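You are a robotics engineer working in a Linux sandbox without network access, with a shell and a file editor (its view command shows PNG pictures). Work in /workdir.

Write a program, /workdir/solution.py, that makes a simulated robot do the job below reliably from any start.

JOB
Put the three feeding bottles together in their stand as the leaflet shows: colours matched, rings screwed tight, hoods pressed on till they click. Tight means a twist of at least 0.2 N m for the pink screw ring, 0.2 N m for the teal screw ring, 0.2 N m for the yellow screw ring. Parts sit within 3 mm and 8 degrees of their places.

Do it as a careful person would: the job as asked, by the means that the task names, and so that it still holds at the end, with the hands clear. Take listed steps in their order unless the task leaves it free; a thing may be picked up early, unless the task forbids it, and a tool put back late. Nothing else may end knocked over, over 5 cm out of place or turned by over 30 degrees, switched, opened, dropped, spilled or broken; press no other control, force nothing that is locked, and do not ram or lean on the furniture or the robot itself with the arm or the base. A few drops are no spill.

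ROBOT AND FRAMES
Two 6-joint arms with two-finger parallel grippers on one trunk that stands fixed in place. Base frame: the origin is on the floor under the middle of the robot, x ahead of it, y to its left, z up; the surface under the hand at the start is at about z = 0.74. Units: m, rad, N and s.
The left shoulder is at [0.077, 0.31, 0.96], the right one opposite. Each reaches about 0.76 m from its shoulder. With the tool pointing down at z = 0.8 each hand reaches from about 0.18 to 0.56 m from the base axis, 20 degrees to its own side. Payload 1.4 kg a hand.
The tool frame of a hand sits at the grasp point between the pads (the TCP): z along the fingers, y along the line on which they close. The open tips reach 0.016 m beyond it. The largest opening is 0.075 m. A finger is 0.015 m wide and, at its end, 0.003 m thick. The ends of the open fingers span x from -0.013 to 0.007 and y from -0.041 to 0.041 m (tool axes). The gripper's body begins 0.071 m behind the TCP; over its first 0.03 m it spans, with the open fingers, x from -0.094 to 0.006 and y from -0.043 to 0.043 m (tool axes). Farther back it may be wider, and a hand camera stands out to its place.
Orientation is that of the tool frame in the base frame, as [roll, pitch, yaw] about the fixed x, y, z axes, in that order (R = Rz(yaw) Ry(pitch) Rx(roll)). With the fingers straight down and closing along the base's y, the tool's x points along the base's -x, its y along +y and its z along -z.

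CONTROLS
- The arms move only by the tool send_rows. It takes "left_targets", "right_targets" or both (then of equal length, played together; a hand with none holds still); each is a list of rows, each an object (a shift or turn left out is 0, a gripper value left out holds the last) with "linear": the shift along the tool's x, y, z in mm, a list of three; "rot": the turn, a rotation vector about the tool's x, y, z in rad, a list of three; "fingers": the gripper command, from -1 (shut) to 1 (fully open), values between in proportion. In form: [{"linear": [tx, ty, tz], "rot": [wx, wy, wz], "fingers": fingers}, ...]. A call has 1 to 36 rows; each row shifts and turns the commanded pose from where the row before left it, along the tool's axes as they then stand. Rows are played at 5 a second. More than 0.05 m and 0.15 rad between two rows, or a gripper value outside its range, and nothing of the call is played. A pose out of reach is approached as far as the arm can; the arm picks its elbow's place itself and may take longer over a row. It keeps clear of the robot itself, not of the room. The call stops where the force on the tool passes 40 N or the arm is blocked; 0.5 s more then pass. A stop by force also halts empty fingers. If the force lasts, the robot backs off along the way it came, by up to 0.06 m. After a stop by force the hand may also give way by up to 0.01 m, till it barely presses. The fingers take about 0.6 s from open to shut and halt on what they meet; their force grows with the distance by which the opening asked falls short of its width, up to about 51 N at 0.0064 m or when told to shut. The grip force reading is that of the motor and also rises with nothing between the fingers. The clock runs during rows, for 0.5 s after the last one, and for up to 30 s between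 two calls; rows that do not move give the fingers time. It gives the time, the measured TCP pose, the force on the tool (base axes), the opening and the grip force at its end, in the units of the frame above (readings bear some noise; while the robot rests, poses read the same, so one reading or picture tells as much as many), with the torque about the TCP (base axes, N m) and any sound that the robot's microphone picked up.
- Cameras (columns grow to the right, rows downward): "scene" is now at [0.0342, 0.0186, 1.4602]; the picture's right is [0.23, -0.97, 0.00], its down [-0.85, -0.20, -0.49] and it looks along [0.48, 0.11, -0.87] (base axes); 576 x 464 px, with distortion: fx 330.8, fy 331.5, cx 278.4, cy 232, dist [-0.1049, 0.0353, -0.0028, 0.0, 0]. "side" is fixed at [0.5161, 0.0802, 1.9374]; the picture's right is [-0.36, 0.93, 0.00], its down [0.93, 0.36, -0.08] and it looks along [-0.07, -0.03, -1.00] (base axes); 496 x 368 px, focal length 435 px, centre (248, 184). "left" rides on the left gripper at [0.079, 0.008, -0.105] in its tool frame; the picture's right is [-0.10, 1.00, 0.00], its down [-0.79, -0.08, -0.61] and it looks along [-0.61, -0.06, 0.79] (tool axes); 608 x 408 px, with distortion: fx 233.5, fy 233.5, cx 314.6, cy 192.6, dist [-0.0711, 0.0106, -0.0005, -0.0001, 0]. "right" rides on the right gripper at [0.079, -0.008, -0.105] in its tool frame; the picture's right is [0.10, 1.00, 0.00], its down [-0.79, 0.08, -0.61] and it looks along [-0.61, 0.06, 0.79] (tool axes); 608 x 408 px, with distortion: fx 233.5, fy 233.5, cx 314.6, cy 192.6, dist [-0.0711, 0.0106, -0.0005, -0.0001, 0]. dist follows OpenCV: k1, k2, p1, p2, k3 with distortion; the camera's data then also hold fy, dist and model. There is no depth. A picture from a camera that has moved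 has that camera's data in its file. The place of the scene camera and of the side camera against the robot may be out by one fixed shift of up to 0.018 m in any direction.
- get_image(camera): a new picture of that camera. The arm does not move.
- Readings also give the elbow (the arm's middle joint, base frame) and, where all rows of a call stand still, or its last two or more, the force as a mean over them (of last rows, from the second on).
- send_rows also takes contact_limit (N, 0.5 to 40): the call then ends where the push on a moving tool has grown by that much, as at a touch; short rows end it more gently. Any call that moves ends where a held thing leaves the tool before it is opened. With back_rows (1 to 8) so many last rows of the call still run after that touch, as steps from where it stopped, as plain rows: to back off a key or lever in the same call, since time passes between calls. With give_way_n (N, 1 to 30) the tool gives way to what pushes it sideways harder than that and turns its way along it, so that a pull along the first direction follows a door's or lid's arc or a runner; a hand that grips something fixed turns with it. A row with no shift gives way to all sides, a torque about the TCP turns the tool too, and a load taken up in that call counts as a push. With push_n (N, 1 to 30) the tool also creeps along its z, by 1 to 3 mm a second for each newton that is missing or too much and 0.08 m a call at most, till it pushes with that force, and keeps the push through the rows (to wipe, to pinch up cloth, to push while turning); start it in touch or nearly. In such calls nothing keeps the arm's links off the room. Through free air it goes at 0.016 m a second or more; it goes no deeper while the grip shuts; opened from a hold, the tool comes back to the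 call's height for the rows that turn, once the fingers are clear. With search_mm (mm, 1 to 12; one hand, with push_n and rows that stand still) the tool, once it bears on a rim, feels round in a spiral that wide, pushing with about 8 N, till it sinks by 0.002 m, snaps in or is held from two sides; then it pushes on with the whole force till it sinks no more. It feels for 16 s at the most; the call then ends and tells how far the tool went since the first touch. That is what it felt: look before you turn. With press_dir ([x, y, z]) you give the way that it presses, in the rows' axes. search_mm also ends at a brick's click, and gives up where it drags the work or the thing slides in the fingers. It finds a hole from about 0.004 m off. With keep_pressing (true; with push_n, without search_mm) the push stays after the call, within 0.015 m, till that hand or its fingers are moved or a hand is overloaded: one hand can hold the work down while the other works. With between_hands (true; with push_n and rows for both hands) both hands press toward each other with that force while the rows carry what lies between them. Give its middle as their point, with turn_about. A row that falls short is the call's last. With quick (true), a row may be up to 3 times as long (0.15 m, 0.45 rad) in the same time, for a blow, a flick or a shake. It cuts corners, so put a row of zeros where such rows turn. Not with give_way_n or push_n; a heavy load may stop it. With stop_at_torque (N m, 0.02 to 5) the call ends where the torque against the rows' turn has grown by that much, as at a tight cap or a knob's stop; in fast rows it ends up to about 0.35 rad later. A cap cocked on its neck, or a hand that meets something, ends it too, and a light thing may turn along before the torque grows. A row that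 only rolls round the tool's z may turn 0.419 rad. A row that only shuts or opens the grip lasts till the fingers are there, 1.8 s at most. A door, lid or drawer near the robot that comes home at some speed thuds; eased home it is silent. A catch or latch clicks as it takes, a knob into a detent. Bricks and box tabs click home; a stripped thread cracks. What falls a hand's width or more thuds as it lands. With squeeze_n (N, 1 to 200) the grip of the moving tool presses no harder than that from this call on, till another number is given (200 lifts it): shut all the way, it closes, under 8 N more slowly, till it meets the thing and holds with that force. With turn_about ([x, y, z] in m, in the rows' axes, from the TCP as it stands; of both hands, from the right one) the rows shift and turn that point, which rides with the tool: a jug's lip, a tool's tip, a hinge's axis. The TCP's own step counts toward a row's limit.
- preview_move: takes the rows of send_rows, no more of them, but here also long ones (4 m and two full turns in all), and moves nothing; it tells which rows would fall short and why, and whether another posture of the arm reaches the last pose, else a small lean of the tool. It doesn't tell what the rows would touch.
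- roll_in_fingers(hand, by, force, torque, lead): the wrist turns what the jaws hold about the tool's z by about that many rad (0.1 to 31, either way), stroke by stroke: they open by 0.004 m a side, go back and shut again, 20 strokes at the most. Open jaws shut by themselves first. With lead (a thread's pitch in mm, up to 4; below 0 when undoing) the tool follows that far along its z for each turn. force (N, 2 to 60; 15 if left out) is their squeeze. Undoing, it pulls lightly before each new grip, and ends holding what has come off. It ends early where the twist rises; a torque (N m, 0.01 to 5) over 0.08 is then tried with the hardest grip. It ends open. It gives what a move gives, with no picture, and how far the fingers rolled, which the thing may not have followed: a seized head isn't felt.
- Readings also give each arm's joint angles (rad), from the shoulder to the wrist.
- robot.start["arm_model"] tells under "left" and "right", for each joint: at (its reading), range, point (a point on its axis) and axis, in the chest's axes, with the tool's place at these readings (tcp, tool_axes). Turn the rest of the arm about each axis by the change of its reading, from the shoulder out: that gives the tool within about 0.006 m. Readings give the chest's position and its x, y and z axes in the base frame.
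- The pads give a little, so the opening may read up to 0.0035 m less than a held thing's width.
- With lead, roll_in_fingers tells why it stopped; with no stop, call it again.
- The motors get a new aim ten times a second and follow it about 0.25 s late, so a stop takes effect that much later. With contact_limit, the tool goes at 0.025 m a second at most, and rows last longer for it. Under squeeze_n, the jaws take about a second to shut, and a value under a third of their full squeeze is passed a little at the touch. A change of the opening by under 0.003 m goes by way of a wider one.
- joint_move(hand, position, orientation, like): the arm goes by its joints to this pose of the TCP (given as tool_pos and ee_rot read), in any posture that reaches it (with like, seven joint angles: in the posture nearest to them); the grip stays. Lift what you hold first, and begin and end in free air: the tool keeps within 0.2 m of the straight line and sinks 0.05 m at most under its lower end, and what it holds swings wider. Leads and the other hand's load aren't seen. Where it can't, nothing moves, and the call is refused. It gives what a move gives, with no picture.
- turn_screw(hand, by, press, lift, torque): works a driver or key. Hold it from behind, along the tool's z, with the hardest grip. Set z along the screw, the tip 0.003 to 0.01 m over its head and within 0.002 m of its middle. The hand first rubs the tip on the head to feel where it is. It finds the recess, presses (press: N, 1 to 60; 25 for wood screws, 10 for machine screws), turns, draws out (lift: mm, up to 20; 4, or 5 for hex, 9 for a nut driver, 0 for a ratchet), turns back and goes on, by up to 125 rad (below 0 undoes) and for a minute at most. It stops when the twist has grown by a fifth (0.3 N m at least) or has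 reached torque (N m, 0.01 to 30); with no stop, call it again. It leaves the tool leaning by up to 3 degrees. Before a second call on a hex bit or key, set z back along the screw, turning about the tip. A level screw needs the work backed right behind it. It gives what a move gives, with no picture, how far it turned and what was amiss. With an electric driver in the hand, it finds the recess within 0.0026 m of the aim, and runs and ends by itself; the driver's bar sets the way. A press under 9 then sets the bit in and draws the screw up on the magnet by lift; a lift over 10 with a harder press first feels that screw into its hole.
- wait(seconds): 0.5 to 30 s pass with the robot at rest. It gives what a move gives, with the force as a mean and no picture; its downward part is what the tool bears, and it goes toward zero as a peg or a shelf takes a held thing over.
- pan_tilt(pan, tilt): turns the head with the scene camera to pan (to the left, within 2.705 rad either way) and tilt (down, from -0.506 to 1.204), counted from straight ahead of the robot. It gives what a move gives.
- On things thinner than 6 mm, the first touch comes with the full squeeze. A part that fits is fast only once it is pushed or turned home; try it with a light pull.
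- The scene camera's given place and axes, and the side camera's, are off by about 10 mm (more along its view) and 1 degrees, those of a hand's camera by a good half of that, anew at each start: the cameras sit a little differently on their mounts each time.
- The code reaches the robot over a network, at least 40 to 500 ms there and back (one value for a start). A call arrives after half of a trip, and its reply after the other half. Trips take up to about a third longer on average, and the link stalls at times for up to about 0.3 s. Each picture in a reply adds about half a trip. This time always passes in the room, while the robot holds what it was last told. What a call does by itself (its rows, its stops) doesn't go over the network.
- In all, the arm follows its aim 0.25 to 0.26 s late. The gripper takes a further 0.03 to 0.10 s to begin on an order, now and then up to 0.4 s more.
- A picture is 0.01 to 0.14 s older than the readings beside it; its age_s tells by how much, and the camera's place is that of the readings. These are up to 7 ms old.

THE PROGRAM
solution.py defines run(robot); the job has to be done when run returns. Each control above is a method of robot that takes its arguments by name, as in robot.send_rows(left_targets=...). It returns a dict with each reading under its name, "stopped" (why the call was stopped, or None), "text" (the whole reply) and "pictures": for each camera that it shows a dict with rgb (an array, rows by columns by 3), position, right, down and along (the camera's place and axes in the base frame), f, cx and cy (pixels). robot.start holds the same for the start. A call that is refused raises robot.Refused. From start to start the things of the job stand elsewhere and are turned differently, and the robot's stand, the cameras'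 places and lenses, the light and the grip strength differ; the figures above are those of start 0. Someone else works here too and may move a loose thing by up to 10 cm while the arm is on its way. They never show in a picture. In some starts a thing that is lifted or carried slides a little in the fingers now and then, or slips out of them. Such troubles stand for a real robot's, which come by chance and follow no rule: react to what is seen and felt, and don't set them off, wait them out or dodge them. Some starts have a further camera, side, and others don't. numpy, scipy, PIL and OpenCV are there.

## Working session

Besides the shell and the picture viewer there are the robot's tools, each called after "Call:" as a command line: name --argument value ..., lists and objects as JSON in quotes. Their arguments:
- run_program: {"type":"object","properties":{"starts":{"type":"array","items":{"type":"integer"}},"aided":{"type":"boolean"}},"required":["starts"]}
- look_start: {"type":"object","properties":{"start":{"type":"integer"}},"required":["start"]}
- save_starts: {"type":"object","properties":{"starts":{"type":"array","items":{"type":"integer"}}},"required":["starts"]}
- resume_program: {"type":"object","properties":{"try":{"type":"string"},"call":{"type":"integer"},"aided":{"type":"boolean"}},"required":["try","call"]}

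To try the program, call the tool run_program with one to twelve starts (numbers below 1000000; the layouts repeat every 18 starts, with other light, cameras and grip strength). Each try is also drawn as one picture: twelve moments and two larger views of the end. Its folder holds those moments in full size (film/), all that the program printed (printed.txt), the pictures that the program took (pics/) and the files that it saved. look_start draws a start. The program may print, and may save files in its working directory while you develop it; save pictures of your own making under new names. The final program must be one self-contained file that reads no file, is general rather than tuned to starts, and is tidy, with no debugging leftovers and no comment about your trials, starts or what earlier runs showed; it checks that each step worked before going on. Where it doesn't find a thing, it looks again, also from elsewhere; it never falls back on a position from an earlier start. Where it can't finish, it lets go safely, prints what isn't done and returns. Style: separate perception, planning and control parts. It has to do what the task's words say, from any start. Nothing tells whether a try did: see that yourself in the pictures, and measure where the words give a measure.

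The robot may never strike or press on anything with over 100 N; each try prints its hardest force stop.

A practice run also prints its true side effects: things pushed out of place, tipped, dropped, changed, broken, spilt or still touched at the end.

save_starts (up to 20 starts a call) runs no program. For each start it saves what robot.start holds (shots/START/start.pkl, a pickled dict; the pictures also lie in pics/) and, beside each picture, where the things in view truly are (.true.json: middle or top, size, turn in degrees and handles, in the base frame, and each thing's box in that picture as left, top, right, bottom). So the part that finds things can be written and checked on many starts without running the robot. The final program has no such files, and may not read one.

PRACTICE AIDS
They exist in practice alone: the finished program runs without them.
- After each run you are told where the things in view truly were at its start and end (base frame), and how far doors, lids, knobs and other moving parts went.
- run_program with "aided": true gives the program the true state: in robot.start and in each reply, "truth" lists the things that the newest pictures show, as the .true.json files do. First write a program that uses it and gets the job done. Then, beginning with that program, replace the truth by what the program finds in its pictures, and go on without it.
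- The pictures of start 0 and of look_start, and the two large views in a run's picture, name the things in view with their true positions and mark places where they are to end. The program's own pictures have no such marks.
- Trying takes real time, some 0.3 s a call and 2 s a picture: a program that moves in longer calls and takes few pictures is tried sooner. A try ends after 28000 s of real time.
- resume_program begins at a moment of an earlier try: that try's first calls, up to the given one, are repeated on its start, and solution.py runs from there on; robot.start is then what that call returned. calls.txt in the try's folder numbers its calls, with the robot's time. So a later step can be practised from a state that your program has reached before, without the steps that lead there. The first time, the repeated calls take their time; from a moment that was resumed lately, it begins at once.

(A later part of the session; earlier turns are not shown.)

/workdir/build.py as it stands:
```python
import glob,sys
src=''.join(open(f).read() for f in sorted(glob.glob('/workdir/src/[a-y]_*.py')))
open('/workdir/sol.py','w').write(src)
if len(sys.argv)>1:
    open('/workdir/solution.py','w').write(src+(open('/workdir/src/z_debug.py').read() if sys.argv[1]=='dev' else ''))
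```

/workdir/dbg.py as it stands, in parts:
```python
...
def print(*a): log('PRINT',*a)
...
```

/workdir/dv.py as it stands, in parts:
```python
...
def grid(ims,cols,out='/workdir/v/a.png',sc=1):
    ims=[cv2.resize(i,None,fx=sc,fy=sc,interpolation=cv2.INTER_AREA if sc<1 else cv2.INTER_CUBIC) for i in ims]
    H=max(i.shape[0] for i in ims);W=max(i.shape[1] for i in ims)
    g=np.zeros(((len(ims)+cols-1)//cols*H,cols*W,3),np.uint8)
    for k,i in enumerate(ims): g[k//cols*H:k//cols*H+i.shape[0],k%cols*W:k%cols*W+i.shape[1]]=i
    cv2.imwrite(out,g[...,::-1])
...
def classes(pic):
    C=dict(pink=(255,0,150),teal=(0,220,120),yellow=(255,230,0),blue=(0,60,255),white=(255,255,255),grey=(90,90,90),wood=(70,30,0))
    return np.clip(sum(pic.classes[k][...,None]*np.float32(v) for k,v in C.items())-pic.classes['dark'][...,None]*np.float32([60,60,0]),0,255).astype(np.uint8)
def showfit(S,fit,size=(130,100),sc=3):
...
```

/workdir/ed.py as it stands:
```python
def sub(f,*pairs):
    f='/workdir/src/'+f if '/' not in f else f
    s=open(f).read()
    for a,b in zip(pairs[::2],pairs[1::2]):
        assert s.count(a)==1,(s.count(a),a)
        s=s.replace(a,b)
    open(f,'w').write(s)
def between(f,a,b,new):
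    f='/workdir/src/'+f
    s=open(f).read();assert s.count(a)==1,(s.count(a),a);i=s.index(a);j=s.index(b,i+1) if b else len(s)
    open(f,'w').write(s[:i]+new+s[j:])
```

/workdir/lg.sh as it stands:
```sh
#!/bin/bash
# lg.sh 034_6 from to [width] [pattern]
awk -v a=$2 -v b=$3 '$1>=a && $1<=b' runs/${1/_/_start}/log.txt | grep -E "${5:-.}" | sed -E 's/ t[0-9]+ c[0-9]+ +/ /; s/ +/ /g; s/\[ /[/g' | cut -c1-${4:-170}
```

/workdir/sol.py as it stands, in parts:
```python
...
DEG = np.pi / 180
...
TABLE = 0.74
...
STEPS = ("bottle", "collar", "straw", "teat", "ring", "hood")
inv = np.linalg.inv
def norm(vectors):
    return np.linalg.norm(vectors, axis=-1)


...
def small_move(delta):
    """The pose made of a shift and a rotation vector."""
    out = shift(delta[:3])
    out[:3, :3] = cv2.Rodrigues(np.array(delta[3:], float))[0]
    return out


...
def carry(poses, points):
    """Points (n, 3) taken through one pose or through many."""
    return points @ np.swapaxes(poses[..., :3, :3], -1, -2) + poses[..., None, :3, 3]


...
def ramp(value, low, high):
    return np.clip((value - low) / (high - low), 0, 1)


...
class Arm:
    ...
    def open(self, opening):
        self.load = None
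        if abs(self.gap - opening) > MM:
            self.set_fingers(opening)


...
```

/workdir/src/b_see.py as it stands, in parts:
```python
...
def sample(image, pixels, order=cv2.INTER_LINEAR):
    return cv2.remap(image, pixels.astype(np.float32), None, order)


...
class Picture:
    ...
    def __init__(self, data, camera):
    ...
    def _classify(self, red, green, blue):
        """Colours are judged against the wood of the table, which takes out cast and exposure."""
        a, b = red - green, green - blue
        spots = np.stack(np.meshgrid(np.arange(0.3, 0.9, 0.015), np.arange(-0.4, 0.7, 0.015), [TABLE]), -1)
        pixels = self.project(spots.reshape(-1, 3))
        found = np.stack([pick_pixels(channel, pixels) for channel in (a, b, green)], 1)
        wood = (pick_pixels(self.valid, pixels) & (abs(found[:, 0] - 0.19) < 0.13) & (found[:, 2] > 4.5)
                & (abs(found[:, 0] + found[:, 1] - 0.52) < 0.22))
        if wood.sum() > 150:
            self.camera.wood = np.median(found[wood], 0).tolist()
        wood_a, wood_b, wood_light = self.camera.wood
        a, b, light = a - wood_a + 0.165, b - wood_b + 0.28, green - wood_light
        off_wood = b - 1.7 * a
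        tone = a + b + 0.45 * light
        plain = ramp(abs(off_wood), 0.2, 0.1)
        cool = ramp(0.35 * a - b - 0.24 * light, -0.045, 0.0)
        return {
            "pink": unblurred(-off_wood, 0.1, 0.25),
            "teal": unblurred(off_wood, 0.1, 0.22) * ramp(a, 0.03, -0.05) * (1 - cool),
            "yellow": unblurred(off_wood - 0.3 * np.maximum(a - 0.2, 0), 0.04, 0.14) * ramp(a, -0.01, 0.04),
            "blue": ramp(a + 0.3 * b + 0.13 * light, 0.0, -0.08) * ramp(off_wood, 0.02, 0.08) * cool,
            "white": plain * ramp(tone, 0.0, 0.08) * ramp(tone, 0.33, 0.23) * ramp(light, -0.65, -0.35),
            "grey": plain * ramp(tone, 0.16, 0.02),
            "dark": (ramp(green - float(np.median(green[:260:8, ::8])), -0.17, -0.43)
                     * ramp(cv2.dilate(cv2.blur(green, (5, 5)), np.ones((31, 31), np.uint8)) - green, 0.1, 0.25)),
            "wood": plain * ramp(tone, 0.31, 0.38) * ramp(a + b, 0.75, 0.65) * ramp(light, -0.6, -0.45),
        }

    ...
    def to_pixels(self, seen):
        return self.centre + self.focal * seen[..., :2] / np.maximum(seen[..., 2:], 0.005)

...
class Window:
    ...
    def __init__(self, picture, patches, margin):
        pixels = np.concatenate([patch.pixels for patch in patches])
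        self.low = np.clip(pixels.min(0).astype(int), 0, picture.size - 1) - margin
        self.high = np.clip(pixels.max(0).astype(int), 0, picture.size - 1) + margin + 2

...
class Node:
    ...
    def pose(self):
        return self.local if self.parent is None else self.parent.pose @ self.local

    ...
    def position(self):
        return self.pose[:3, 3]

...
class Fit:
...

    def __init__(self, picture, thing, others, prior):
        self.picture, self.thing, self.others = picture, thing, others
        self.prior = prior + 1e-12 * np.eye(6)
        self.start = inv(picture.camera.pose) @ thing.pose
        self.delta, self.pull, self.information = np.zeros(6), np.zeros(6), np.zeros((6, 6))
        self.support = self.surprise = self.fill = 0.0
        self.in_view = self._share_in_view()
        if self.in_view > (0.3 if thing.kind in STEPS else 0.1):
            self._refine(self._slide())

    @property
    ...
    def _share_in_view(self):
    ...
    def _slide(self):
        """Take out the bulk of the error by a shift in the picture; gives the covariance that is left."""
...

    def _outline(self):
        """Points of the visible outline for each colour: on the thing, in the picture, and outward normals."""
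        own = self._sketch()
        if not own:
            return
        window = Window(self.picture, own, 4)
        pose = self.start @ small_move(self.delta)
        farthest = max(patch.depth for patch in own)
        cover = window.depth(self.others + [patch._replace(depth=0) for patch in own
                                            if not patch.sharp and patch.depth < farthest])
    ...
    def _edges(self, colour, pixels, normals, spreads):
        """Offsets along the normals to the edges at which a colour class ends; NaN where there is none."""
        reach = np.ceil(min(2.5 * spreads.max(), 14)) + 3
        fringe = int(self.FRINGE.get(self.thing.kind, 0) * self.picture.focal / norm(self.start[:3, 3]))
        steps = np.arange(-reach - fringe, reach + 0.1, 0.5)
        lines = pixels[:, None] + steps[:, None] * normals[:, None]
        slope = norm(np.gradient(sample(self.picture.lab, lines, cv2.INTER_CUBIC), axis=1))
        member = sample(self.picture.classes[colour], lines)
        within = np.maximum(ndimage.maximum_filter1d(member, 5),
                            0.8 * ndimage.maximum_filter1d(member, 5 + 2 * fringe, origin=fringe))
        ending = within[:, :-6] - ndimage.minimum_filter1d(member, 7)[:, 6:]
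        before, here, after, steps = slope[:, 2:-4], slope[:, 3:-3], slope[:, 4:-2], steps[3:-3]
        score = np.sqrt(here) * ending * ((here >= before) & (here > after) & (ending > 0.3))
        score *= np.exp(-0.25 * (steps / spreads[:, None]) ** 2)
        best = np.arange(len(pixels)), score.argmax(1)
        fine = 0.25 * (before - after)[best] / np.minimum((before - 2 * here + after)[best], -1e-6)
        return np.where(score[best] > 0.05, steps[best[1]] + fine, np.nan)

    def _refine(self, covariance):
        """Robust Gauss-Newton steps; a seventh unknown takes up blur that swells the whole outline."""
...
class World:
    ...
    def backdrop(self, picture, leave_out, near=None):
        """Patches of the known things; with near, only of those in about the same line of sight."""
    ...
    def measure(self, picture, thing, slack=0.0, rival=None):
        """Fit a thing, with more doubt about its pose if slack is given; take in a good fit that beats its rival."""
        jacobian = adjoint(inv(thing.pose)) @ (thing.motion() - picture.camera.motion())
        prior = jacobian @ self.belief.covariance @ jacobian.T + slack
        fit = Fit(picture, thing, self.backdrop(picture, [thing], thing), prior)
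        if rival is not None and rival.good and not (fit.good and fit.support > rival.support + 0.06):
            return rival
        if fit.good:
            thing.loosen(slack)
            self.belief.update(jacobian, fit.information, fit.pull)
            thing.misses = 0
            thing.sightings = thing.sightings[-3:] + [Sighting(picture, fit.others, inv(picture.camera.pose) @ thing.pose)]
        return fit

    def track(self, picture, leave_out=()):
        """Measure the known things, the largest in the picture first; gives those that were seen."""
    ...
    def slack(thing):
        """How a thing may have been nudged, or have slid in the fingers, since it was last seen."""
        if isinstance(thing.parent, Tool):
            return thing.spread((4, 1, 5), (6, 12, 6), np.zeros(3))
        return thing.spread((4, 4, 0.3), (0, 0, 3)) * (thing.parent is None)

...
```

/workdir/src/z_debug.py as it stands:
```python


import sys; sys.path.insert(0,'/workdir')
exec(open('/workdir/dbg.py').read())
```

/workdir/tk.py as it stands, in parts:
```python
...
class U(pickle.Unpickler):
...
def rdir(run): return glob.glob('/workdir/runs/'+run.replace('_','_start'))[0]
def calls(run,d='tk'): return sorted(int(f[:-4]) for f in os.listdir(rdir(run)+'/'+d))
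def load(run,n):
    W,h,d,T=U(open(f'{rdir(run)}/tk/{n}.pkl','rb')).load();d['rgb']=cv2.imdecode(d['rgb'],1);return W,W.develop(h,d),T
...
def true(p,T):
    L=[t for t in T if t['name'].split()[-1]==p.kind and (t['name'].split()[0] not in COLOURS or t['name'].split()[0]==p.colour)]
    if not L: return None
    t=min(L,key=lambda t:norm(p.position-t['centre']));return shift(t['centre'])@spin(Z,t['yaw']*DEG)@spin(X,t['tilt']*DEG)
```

View /workdir/v/a.png

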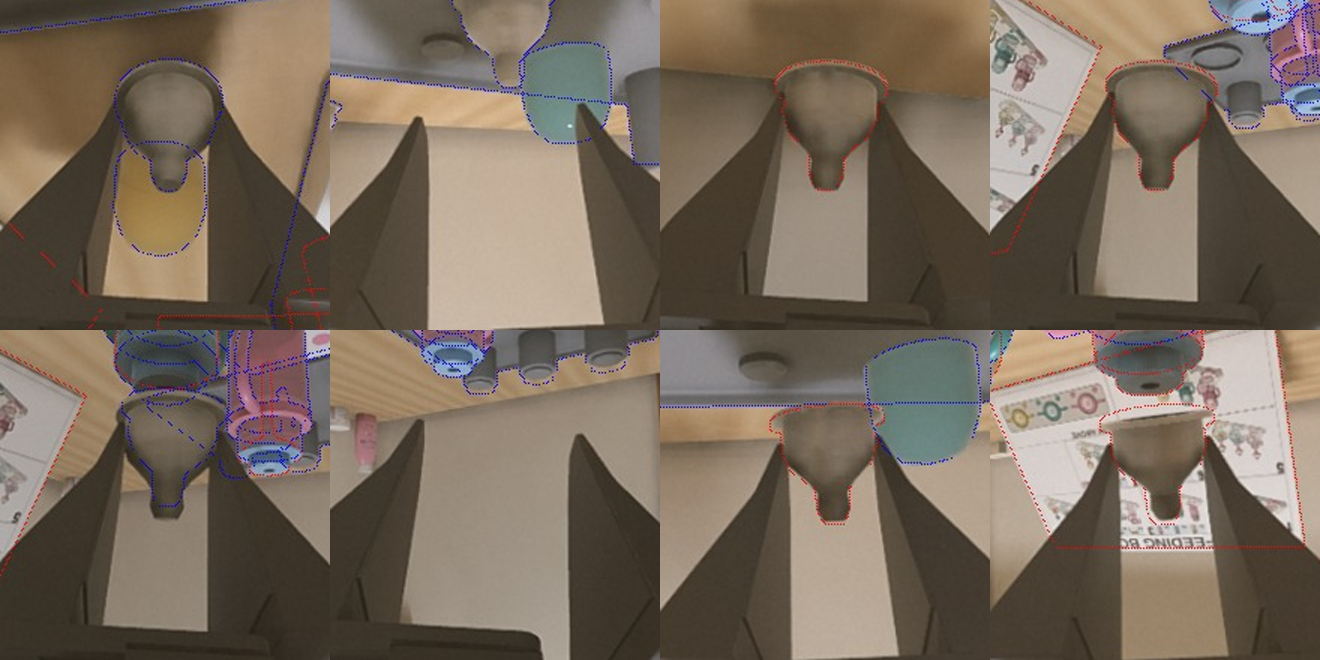

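```bash
cd /workdir && ./lg.sh 034_5 111 255 170 'pick|settle|glide|grip|put|PRINT|found' | cut -c1-140;  ./lg.sh 034_5 320 382 170 'pick|put|relay|PRINT|found'
```

```text
115 pick left yellow collar [326.7 335.3 766.7] y48 t0 true [326 334 767] y49 t0 site 2 cost -1.6 tilt 18 incl 0 [5. 12. 49. 18. 12. -42.]
117 settle 2 [0.3 0.5 0.1] F [0.3 0.5 0. ] 
120 settle 3 [1.1 0.3 0.4] F [0.7 -0.1 1.1] 
121 grip 0.0547 [1.3 -0.1 0.2]
122 glide [2.4 0. 1.1] F [-0.3 0.6 -1.5] yellow collar [330.7 334.3 797.9] y48 t1 true [330 333 798] y49 t1 gap 0.0547
125 put [457.1 99.4 825.1] tilt 18 yellow bottle [457.1 99.4 807.8] y-30 t0 true [459 101 808] y-144 t0
128 settle 1 [0. -0.5 -0.1] F [2. -2. 0.] yellow collar [458. 98.8 861.8] y-90 t14 true [460 99 862] y-90 t14
129 glide [0.2 -1.6 3.1] F [0. -0.6 1.7] yellow collar [457.8 97.8 830.4] y-90 t1 true [460 98 831] y-90 t1 gap 0.0547
131 put done yellow collar [457.3 99.4 825.3] y-90 t0 true [459 99 825] y-90 t0
137 pick left pink collar [551.1 200.5 766.9] y98 t1 true [551 202 767] y99 t0 site 4 cost -0.6 tilt 12 incl 0 [-12. 61. -34. 55. -8. 39.]
138 settle 1 [-0.9 -0. 1. ] F [1. 1. 0.2] 
141 settle 3 [-1.1 -0.5 -1.6] F [0. -0.8 0.2] 
142 grip 0.0551 [-0.5 -0.1 -1.3]
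143 glide [0.7 -0.3 -1. ] F [-0.8 0.6 -0.6] pink collar [550.4 199.1 796. ] y98 t1 true [551 201 797] y100 t1 gap 0.0551
146 put [460.4 348.7 824.6] tilt 11 pink bottle [460.4 348.7 807.3] y6 t0 true [459 350 808] y-106 t0
149 settle 1 [0.2 0.8 0.3] F [-3.7 0.9 -1.2] pink collar [459.7 349.6 861.5] y89 t14 true [460 350 862] y90 t14
150 glide [0.4 0.5 5.2] F [-0.2 -0.3 3.5] pink collar [460.7 349.1 831.9] y89 t0 true [459 349 834] y90 t0 gap 0.0551
152 put done pink collar [460.2 348.6 824.7] y89 t0 true [459 349 825] y91 t0
158 pick left teal collar [452.2 724.5 768.1] y124 t2 true [446 723 769] y125 t3 site 0 cost 0.3 tilt 34 incl -1 [42. 65. -39. 41. 27. -47.]
160 settle 2 [-1.9 -1.2 -3.6] F [-3.2 -2.9 -0.7] 
162 settle 2 [-0.5 0.3 -1.3] F [-2.4 -0.7 0.2] 
163 grip 0.0551 [-1.5 -1.2 -2.6]
164 glide [0.4 0.2 1. ] F [-1.5 -1. -0.6] teal collar [449.7 724.5 799. ] y124 t2 true [444 722 801] y124 t3 gap 0.0551
167 put [458.8 223.8 825.2] tilt 37 teal bottle [458.8 223.8 807.9] y-8 t0 true [459 225 808] y150 t0
173 settle 4 [0.6 -1. 1. ] F [-1.3 -0.5 0.1] teal collar [458.6 222.7 862.7] y89 t14 true [458 222 864] y89 t14
174 glide [1.6 2. 8.3] F [-0.9 -1.4 6. ] teal collar [460.4 226.2 835.5] y89 t1 true [460 225 837] y90 t1 gap 0.0551
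176 put done teal collar [458.8 223.8 825.1] y89 t0 true [460 224 825] y89 t0
185 pick left blue straw [327.9 32. 758.5] y152 t85 true [331 31 758] y152 t86 site 0 cost 1.3 tilt 36 incl 0 [-30. 38. 20. 31. -38. 88.]
187 settle 2 [1.1 0. -1.8] F [0.3 -0.8 -0.4] 
190 settle 3 [0.9 -0.3 -0.5] F [-0.5 0.4 0.2] 
191 grip 0.0405 [0.8 -0.4 -0.4]
192 glide [3.9 -2.2 1. ] F [0. -1.1 -1.5] blue straw [333.2 29. 789.7] y159 t85 true [336 28 791] y151 t86 gap 0.0405
196 put [460.5 348.7 840.5] tilt 47 pink bottle [460.5 348.7 807.5] y6 t0 true [459 349 808] y-106 t0
200 settle 2 [0.3 0.4 0.3] F [-1.5 -0.1 -1.7] blue straw [460.8 349.1 870.8] y66 t0 true [460 352 869] y-6 t2
201 glide [-0.3 0.4 0.8] F [-0.8 0.9 -0.4] blue straw [460.1 349. 855.3] y66 t0 true [459 351 854] y-6 t3 gap 0.0405
203 put done blue straw [460.5 348.6 840.5] y66 t0 true [459 350 841] y-8 t0
212 pick right blue straw [398.8 -225.3 757.4] y107 t77 true [406 -225 757] y105 t76 site 0 cost 0.1 tilt 7 incl -7 [17. 42. 7. 40. -7. 1.]
214 settle 2 [1.4 -0. 0.8] F [1.8 -0.1 -0.6] 
217 settle 3 [0.4 0.1 0.3] F [0.2 1.2 0.1] 
218 grip 0.0408 [0.6 -0. 0.2]
219 glide [1.8 0.4 -0.7] F [-0.8 -0.4 0.1] blue straw [399.6 -221.5 786.5] y88 t77 true [407 -221 786] y105 t76 gap 0.0408
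222 put [456.5 99.2 841. ] tilt 79 yellow bottle [456.5 99.2 808. ] y-30 t1 true [459 100 808] y-143 t0
225 settle 1 [0.4 0.5 -1. ] F [-0.1 0.2 0.5] blue straw [457. 99.9 870. ] y89 t0 true [461 102 870] y131 t2
226 glide [-0.3 -0.7 -1.3] F [0.8 -0.7 -0.5] blue straw [456. 98.4 853.7] y89 t0 true [460 101 853] y131 t2 gap 0.0408
228 put done blue straw [456.5 99.2 841. ] y89 t0 true [459 99 841] y130 t0
236 pick right blue straw [503.3 -68.8 760.3] y31 t80 true [508 -68 760] y32 t80 site 0 cost 5.4 tilt 7 incl 0 [18. 66. -38. 64. 8. 76.]
238 settle 2 [-2.2 -0.2 0.2] F [-2. -1. 0.2] 
240 settle 2 [0.5 0.3 0.3] F [1.7 1.6 0.1] 
241 grip 0.0405 [0.3 0.3 -1.2]
242 glide [-0.5 -0.3 -4.1] F [-0.6 0.5 -1.3] blue straw [503.2 -68.8 786.4] y16 t80 true [507 -67 785] y34 t80 gap 0.0405
245 put [458.5 223.9 840.9] tilt 73 teal bottle [458.5 223.9 807.9] y-8 t0 true [459 225 808] y150 t0
250 settle 3 [-0.1 0. 0.5] F [0.4 0.5 0.5] blue straw [458.5 224. 871.4] y81 t0 true [460 226 871] y155 t0
251 glide [-0.8 -1.1 -0.4] F [0.5 0.7 0.7] blue straw [457.6 222.6 854.4] y81 t0 true [460 225 854] y155 t0 gap 0.0405
253 put done blue straw [458.5 223.9 840.9] y81 t0 true [460 225 841] y155 t0
320 found white teat [523.2 -283.4 759.6] y0 t0 true [531 -283 760] y89 t0
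324 pick right white teat [523.7 -283.7 759.8] y0 t0 true [531 -283 760] y89 t0 site 0 cost 5.6 tilt 5 incl 0 [5. 53. -11. 49. 6. -85.]
331 relay [335. 79.2 759.6]
338 relay done white teat [335.7 79. 759.6] y22 t0 true [335 74 760] y56 t0
342 pick right white teat [332.1 77. 759.3] y22 t2 true [335 74 760] y56 t0 site 0 cost 6.1 tilt 33 incl 0 [48. 47. 2. 30. 33. -68.]
349 relay [323.1 270.8 759.6]
355 relay done white teat [322.6 269.5 759.6] y22 t0 true [323 267 760] y-1 t0
363 pick left white teat [323.2 270.1 760.1] y22 t1 true [323 267 760] y-1 t0 site 0 cost -1.3 tilt 5 incl 0 [-3. 25. 42. 20. 3. -41.]
373 put [459.9 350.1 891.6] tilt 6 pink bottle [459.9 350.1 807.6] y6 t0 true [459 349 808] y-106 t0
380 put done white teat [459.9 350. 891.6] y6 t0 true [458 349 892] y-33 t0
```

```bash
cd /workdir && python3 - <<'EOF'
from ed import *
sub('b_see.py','''                & (abs(found[:, 0] + found[:, 1] - 0.52) < 0.22))
''','''                & (abs(found[:, 0] + found[:, 1] - 0.52) < 0.22))
        if self.camera.picture is not None:
            wood &= abs(found[:, 1] - self.camera.wood[1]) < 0.07
''')
EOF
python3 build.py; cat > t31.py <<'EOF'
# held parts: recovery from simulated slips
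from tk import *
import sys,collections
rng=np.random.default_rng(0);R=collections.defaultdict(list)
def dist(p,a,b):
    e=np.array([[0,0,p.shape.points[:,2].min()],[0,0,p.shape.points[:,2].max()]]) if p.kind!='collar' else np.array([[0,.025,.022],[0,-.025,.022]])
    return norm(carry(a,e)-carry(b,e)).max()*1000
for run in sys.argv[2:]:
    for n in calls(run):
        W,h,d,T=U(open(f'{rdir(run)}/tk/{n}.pkl','rb')).load()
        p=[t for t in W.parts if isinstance(t.parent,Tool)]
        if not p or h=='scene' or (sys.argv[1]!='all' and p[0].kind not in sys.argv[1]): continue
        W,pic,T=load(run,n);p=[t for t in W.parts if isinstance(t.parent,Tool)][0];rest=[t for t in W.things if t is not p]
        L=p.local.copy();C=W.belief.covariance.copy();cam=pic.camera.local.copy();t=true(p,T)
        if t is None or norm(t[:3,2]-p.pose[:3,2])>3.5*DEG: continue
        ok=p in W.track(pic,rest);ref=p.local.copy();row=[ok,dist(p,L,ref)];e=[]
        for k in range(4):
            W.belief.covariance=C.copy();pic.camera.local=cam.copy()
            p.local=small_move(rng.uniform(-1,1,6)*[.005,0,.008,0,.2,0])@ref;b=dist(p,p.local,ref);o=p in W.track(pic,rest);a=dist(p,p.local,ref);e.append(0 if a<2.5 else 1 if not o else 2)
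        R[p.kind+(' y' if p.colour=='yellow' and p.kind in('bottle','hood') else '')].append(row+e)
        if row[1]>3 or not ok: print(run,n,p,ok,'%.1f'%row[1],end='; ')
print()
for k,v in R.items():
    v=np.array(v,float);print(k,len(v),'seen %.2f'%v[:,0].mean(),'move',np.percentile(v[:,1],[50,90,100]),'slip ok/unseen/wrong',np.bincount(v[:,2:].astype(int).ravel(),minlength=3))
EOF
time python3 t31.py all 034_5 034_6 034_14
```

```text
034_5 193 blue straw False 0.0; 034_5 268 white teat False 0.0; 034_5 270 white teat True 7.5; 034_5 289 white teat False 0.0; 034_5 295 white teat False 0.0; 034_5 331 white teat True 20.4; 034_5 349 white teat False 0.0; 034_5 351 white teat False 0.0; 034_6 57 pink bottle True 5.2; 034_6 193 blue straw True 5.8; 034_6 300 white teat False 0.0; 034_6 304 white teat True 11.3; 034_6 329 white teat False 0.0; 034_6 333 white teat False 0.0; 
bottle y 7 seen 1.00 move [0.9 1.2 1.2] slip ok/unseen/wrong [11  0 17]
bottle 10 seen 1.00 move [0.7 1.6 5.2] slip ok/unseen/wrong [19  0 21]
collar 12 seen 1.00 move [0.2 1.3 1.7] slip ok/unseen/wrong [38  0 10]
straw 11 seen 0.91 move [0.6 2.8 5.8] slip ok/unseen/wrong [17  5 22]
teat 16 seen 0.50 move [ 0.1  9.4 20.4] slip ok/unseen/wrong [ 7 35 22]
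real	0m18.660s
user	0m18.657s
sys	0m0.573s
```

```bash
cd /workdir && python3 - <<'EOF'
from ed import *
sub('b_see.py',
'''    def __init__(self, picture, thing, others, prior):
''','''    def __init__(self, picture, thing, others, prior, roam=False):
''',
'''        self.in_view = self._share_in_view()
        if self.in_view > (0.3 if thing.kind in STEPS else 0.1):
            self._refine(self._slide())
''','''        self.fringe = int(self.FRINGE.get(thing.kind, 0) * picture.focal / norm(self.start[:3, 3]))
        # away from the table a teat looks like the walls and the paper behind it, so any edge has to do
        self.any_edge = thing.kind == "teat" and thing.position[2] > TABLE + 0.03
        self.in_view = self._share_in_view()
        if self.in_view > (0.3 if thing.kind in STEPS else 0.1):
            self._refine(self._roam() if roam else self._slide())
''',
'''    def _outline(self):
''','''    def _roam(self):
        """Try many poses at once and narrow in on those whose outline runs along edges; gives the covariance left."""
        picture, covariance, random = self.picture, self.prior, np.random.default_rng(0)
        shown = picture.valid.astype(np.float32)
        for patch in self.others:
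            if patch.depth < norm(self.start[:3, 3]) or patch.colour == "dark":
                cv2.fillConvexPoly(shown, patch.pixels.astype(np.int32), 0)
        for width in (7, 5, 4, 3, 2, 2):
            for colour, *outline in self._outline():
                points, _, normals = (values[:: 1 + len(values) // 100] for values in outline)
                deltas = random.multivariate_normal(self.delta, covariance, 1000)
                moved = points @ Rotation.from_rotvec(-deltas[:, 3:]).as_matrix() + deltas[:, None, :3]
                pixels = picture.to_pixels(carry(self.start, moved))
                inside, outside = pixels - width * normals, pixels + width * normals
                contrast = ramp(norm(sample(picture.lab, inside) - sample(picture.lab, outside)), 2, 10)
                member = picture.classes[colour]
                ending = sample(member, inside - self.fringe * normals) - sample(member, outside) * (not self.any_edge)
                scores = ((contrast + ending - 1) * sample(shown, outside)).mean(1)
                best = deltas[np.argsort(0.005 * (deltas @ inv(self.prior) * deltas).sum(1) - scores)[:50]]
                self.delta, covariance = best.mean(0), 1.5 * np.cov(best.T)
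        return covariance

    def _outline(self):
''',
'''        fringe = int(self.FRINGE.get(self.thing.kind, 0) * self.picture.focal / norm(self.start[:3, 3]))
        steps = np.arange(-reach - fringe, reach + 0.1, 0.5)''','''        steps = np.arange(-reach - self.fringe, reach + 0.1, 0.5)''',
'5 + 2 * fringe, origin=fringe','5 + 2 * self.fringe, origin=self.fringe',
'''        score = np.sqrt(here) * ending''','''        ending = np.maximum(ending, 0.7 * self.any_edge * ramp(here, 0.3, 0.9))
        score = np.sqrt(here) * ending''',
'''self.backdrop(picture, [thing], thing), prior)''','''self.backdrop(picture, [thing], thing), prior, np.any(slack) and thing.parent is not None)''')
EOF
python3 build.py; time python3 t31.py all 034_5 034_6 034_14
```

```text
034_5 193 blue straw False 0.0; 034_5 268 white teat False 0.0; 034_5 289 white teat False 0.0; 034_6 57 pink bottle True 5.3; 034_6 193 blue straw True 7.8; 034_6 329 white teat False 0.0; 034_6 333 white teat False 0.0; 
bottle y 7 seen 1.00 move [0.9 1.2 1.2] slip ok/unseen/wrong [13  0 15]
bottle 10 seen 1.00 move [0.7 3.1 5.3] slip ok/unseen/wrong [18  0 22]
collar 12 seen 1.00 move [0.3 1.6 1.7] slip ok/unseen/wrong [39  0  9]
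straw 11 seen 0.91 move [0.6 2.8 7.8] slip ok/unseen/wrong [21  4 19]
teat 16 seen 0.75 move [0.4 1.1 2.9] slip ok/unseen/wrong [19 11 34]
real	0m42.725s
user	0m42.963s
sys	0m0.556s
```

```bash
cd /workdir && cat > t32.py <<'EOF'
from tk import *
import sys
rng=np.random.default_rng(0);ims=[]
for a in sys.argv[1:]:
    run,n=a.split(':');W,pic,T=load(run,int(n));p=[t for t in W.parts if isinstance(t.parent,Tool)][0];rest=[t for t in W.things if t is not p]
    L=p.local.copy();C=W.belief.covariance.copy();cam=pic.camera.local.copy()
    e=np.array([[0,0,p.shape.points[:,2].min()],[0,0,p.shape.points[:,2].max()]])
    for k in range(4):
        W.belief.covariance=C.copy();pic.camera.local=cam.copy()
        p.local=small_move(rng.uniform(-1,1,6)*[.005,0,.008,0,.2,0]*(k>0))@L;b=(carry(p.local,e)-carry(L,e))[:,::2].ravel()*1000
        f=W.measure(pic,p);g=W.measure(pic,p,W.slack(p));print(a,p.kind,b,'->',(carry(p.local,e)-carry(L,e))[:,::2].ravel()*1000,'%.2f %d | %.2f %d'%(f.support,f.good,g.support,g.good))
        if k<2: ims.append(showfit(S,g,(130,200),1.6))
grid(ims,6)
EOF
python3 t32.py 034_6:57 034_14:76 034_6:193 034_5:222 034_6:329 034_6:302
```

```text
034_6:57 bottle [0. 0. 0. 0.] -> [ 5.1 -1.1 -0.6 -1.1] 0.80 1 | 0.87 1
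034_6:57 bottle [12.1  0.4 -3.4  1.1] -> [ 5.1 -1.2 -0.6 -1.2] 0.58 1 | 0.86 1
034_6:57 bottle [16.3  3.2 -1.6  4.2] -> [ 5.  -1.  -0.8 -0.9] 0.40 0 | 0.86 1
034_6:57 bottle [ 4.  -7.5 -4.4 -7.4] -> [ 5.5 -1.8 -0.4 -1.7] 0.56 1 | 0.87 1
034_14:76 bottle [0. 0. 0. 0.] -> [ 0.4 -0.9  0.8 -1. ] 0.93 1 | 0.93 1
034_14:76 bottle [ 2.8 -6.   1.5 -5.7] -> [ 1.  -1.9  1.4 -2. ] 0.83 1 | 0.93 1
034_14:76 bottle [ 2.3  6.5 -1.1  7.2] -> [-0.2  0.3  0.3  0.2] 0.53 1 | 0.94 1
034_14:76 bottle [-8.5 -0.7  4.7 -2.5] -> [ 0.7 -1.3  1.1 -1.4] 0.68 1 | 0.92 1
034_6:193 straw [0. 0. 0. 0.] -> [ 2.4  6.5 -1.3 -0.7] 0.74 1 | 0.85 1
034_6:193 straw [-5.1 -8.1 -2.   0.1] -> [-5.1 -8.1 -2.   0.1] 0.40 0 | 0.43 0
034_6:193 straw [ -3.6 -12.   -1.2  -5.9] -> [ 2.6  6.2 -1.1 -1. ] 0.12 0 | 0.85 1
034_6:193 straw [-1.1  1.2 -2.8 -2.6] -> [ 2.2  6.7 -1.5 -0.5] 0.45 0 | 0.84 1
034_5:222 straw [0. 0. 0. 0.] -> [-0.6  1.6 -0.2 -0.1] 0.73 1 | 0.73 1
034_5:222 straw [4.7 3.3 4.5 4.3] -> [-2.5  2.7 -2.6  3.5] 0.44 0 | 0.76 1
034_5:222 straw [-4.5 13.7 -1.4  1.6] -> [-2.9  2.8 -3.2  4.4] 0.69 1 | 0.77 1
034_5:222 straw [  6.6 -21.2   5.4  -5.7] -> [ 0.   0.8  0.5 -1.6] 0.44 0 | 0.78 1
034_6:329 teat [0. 0. 0. 0.] -> [0. 0. 0. 0.] 0.93 0 | 0.92 0
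034_6:329 teat [ 2.5 -3.5  3.1 -4.1] -> [ 2.5 -3.5  3.1 -4.1] 0.85 0 | 0.92 0
034_6:329 teat [-2.8  0.7 -5.   3.3] -> [-2.8  0.7 -5.   3.3] 0.82 0 | 0.91 0
034_6:329 teat [5.4 5.1 2.1 9.2] -> [5.4 5.1 2.1 9.2] 0.38 0 | 0.90 0
034_6:302 teat [0. 0. 0. 0.] -> [ 0.3 -0.5  1.2 -1.1] 0.86 1 | 0.89 1
034_6:302 teat [ 4.6 -6.3  3.5 -5.4] -> [ 1.1 -1.7  1.9 -2.2] 0.66 1 | 0.84 1
034_6:302 teat [ 5.7 -4.5  1.9 -1.3] -> [ 0.9 -1.4  1.7 -1.9] 0.54 0 | 0.83 1
034_6:302 teat [ 7.4 -0.3  3.2  3.2] -> [ 0.6 -0.8  1.4 -1.5] 0.32 0 | 0.87 1
```

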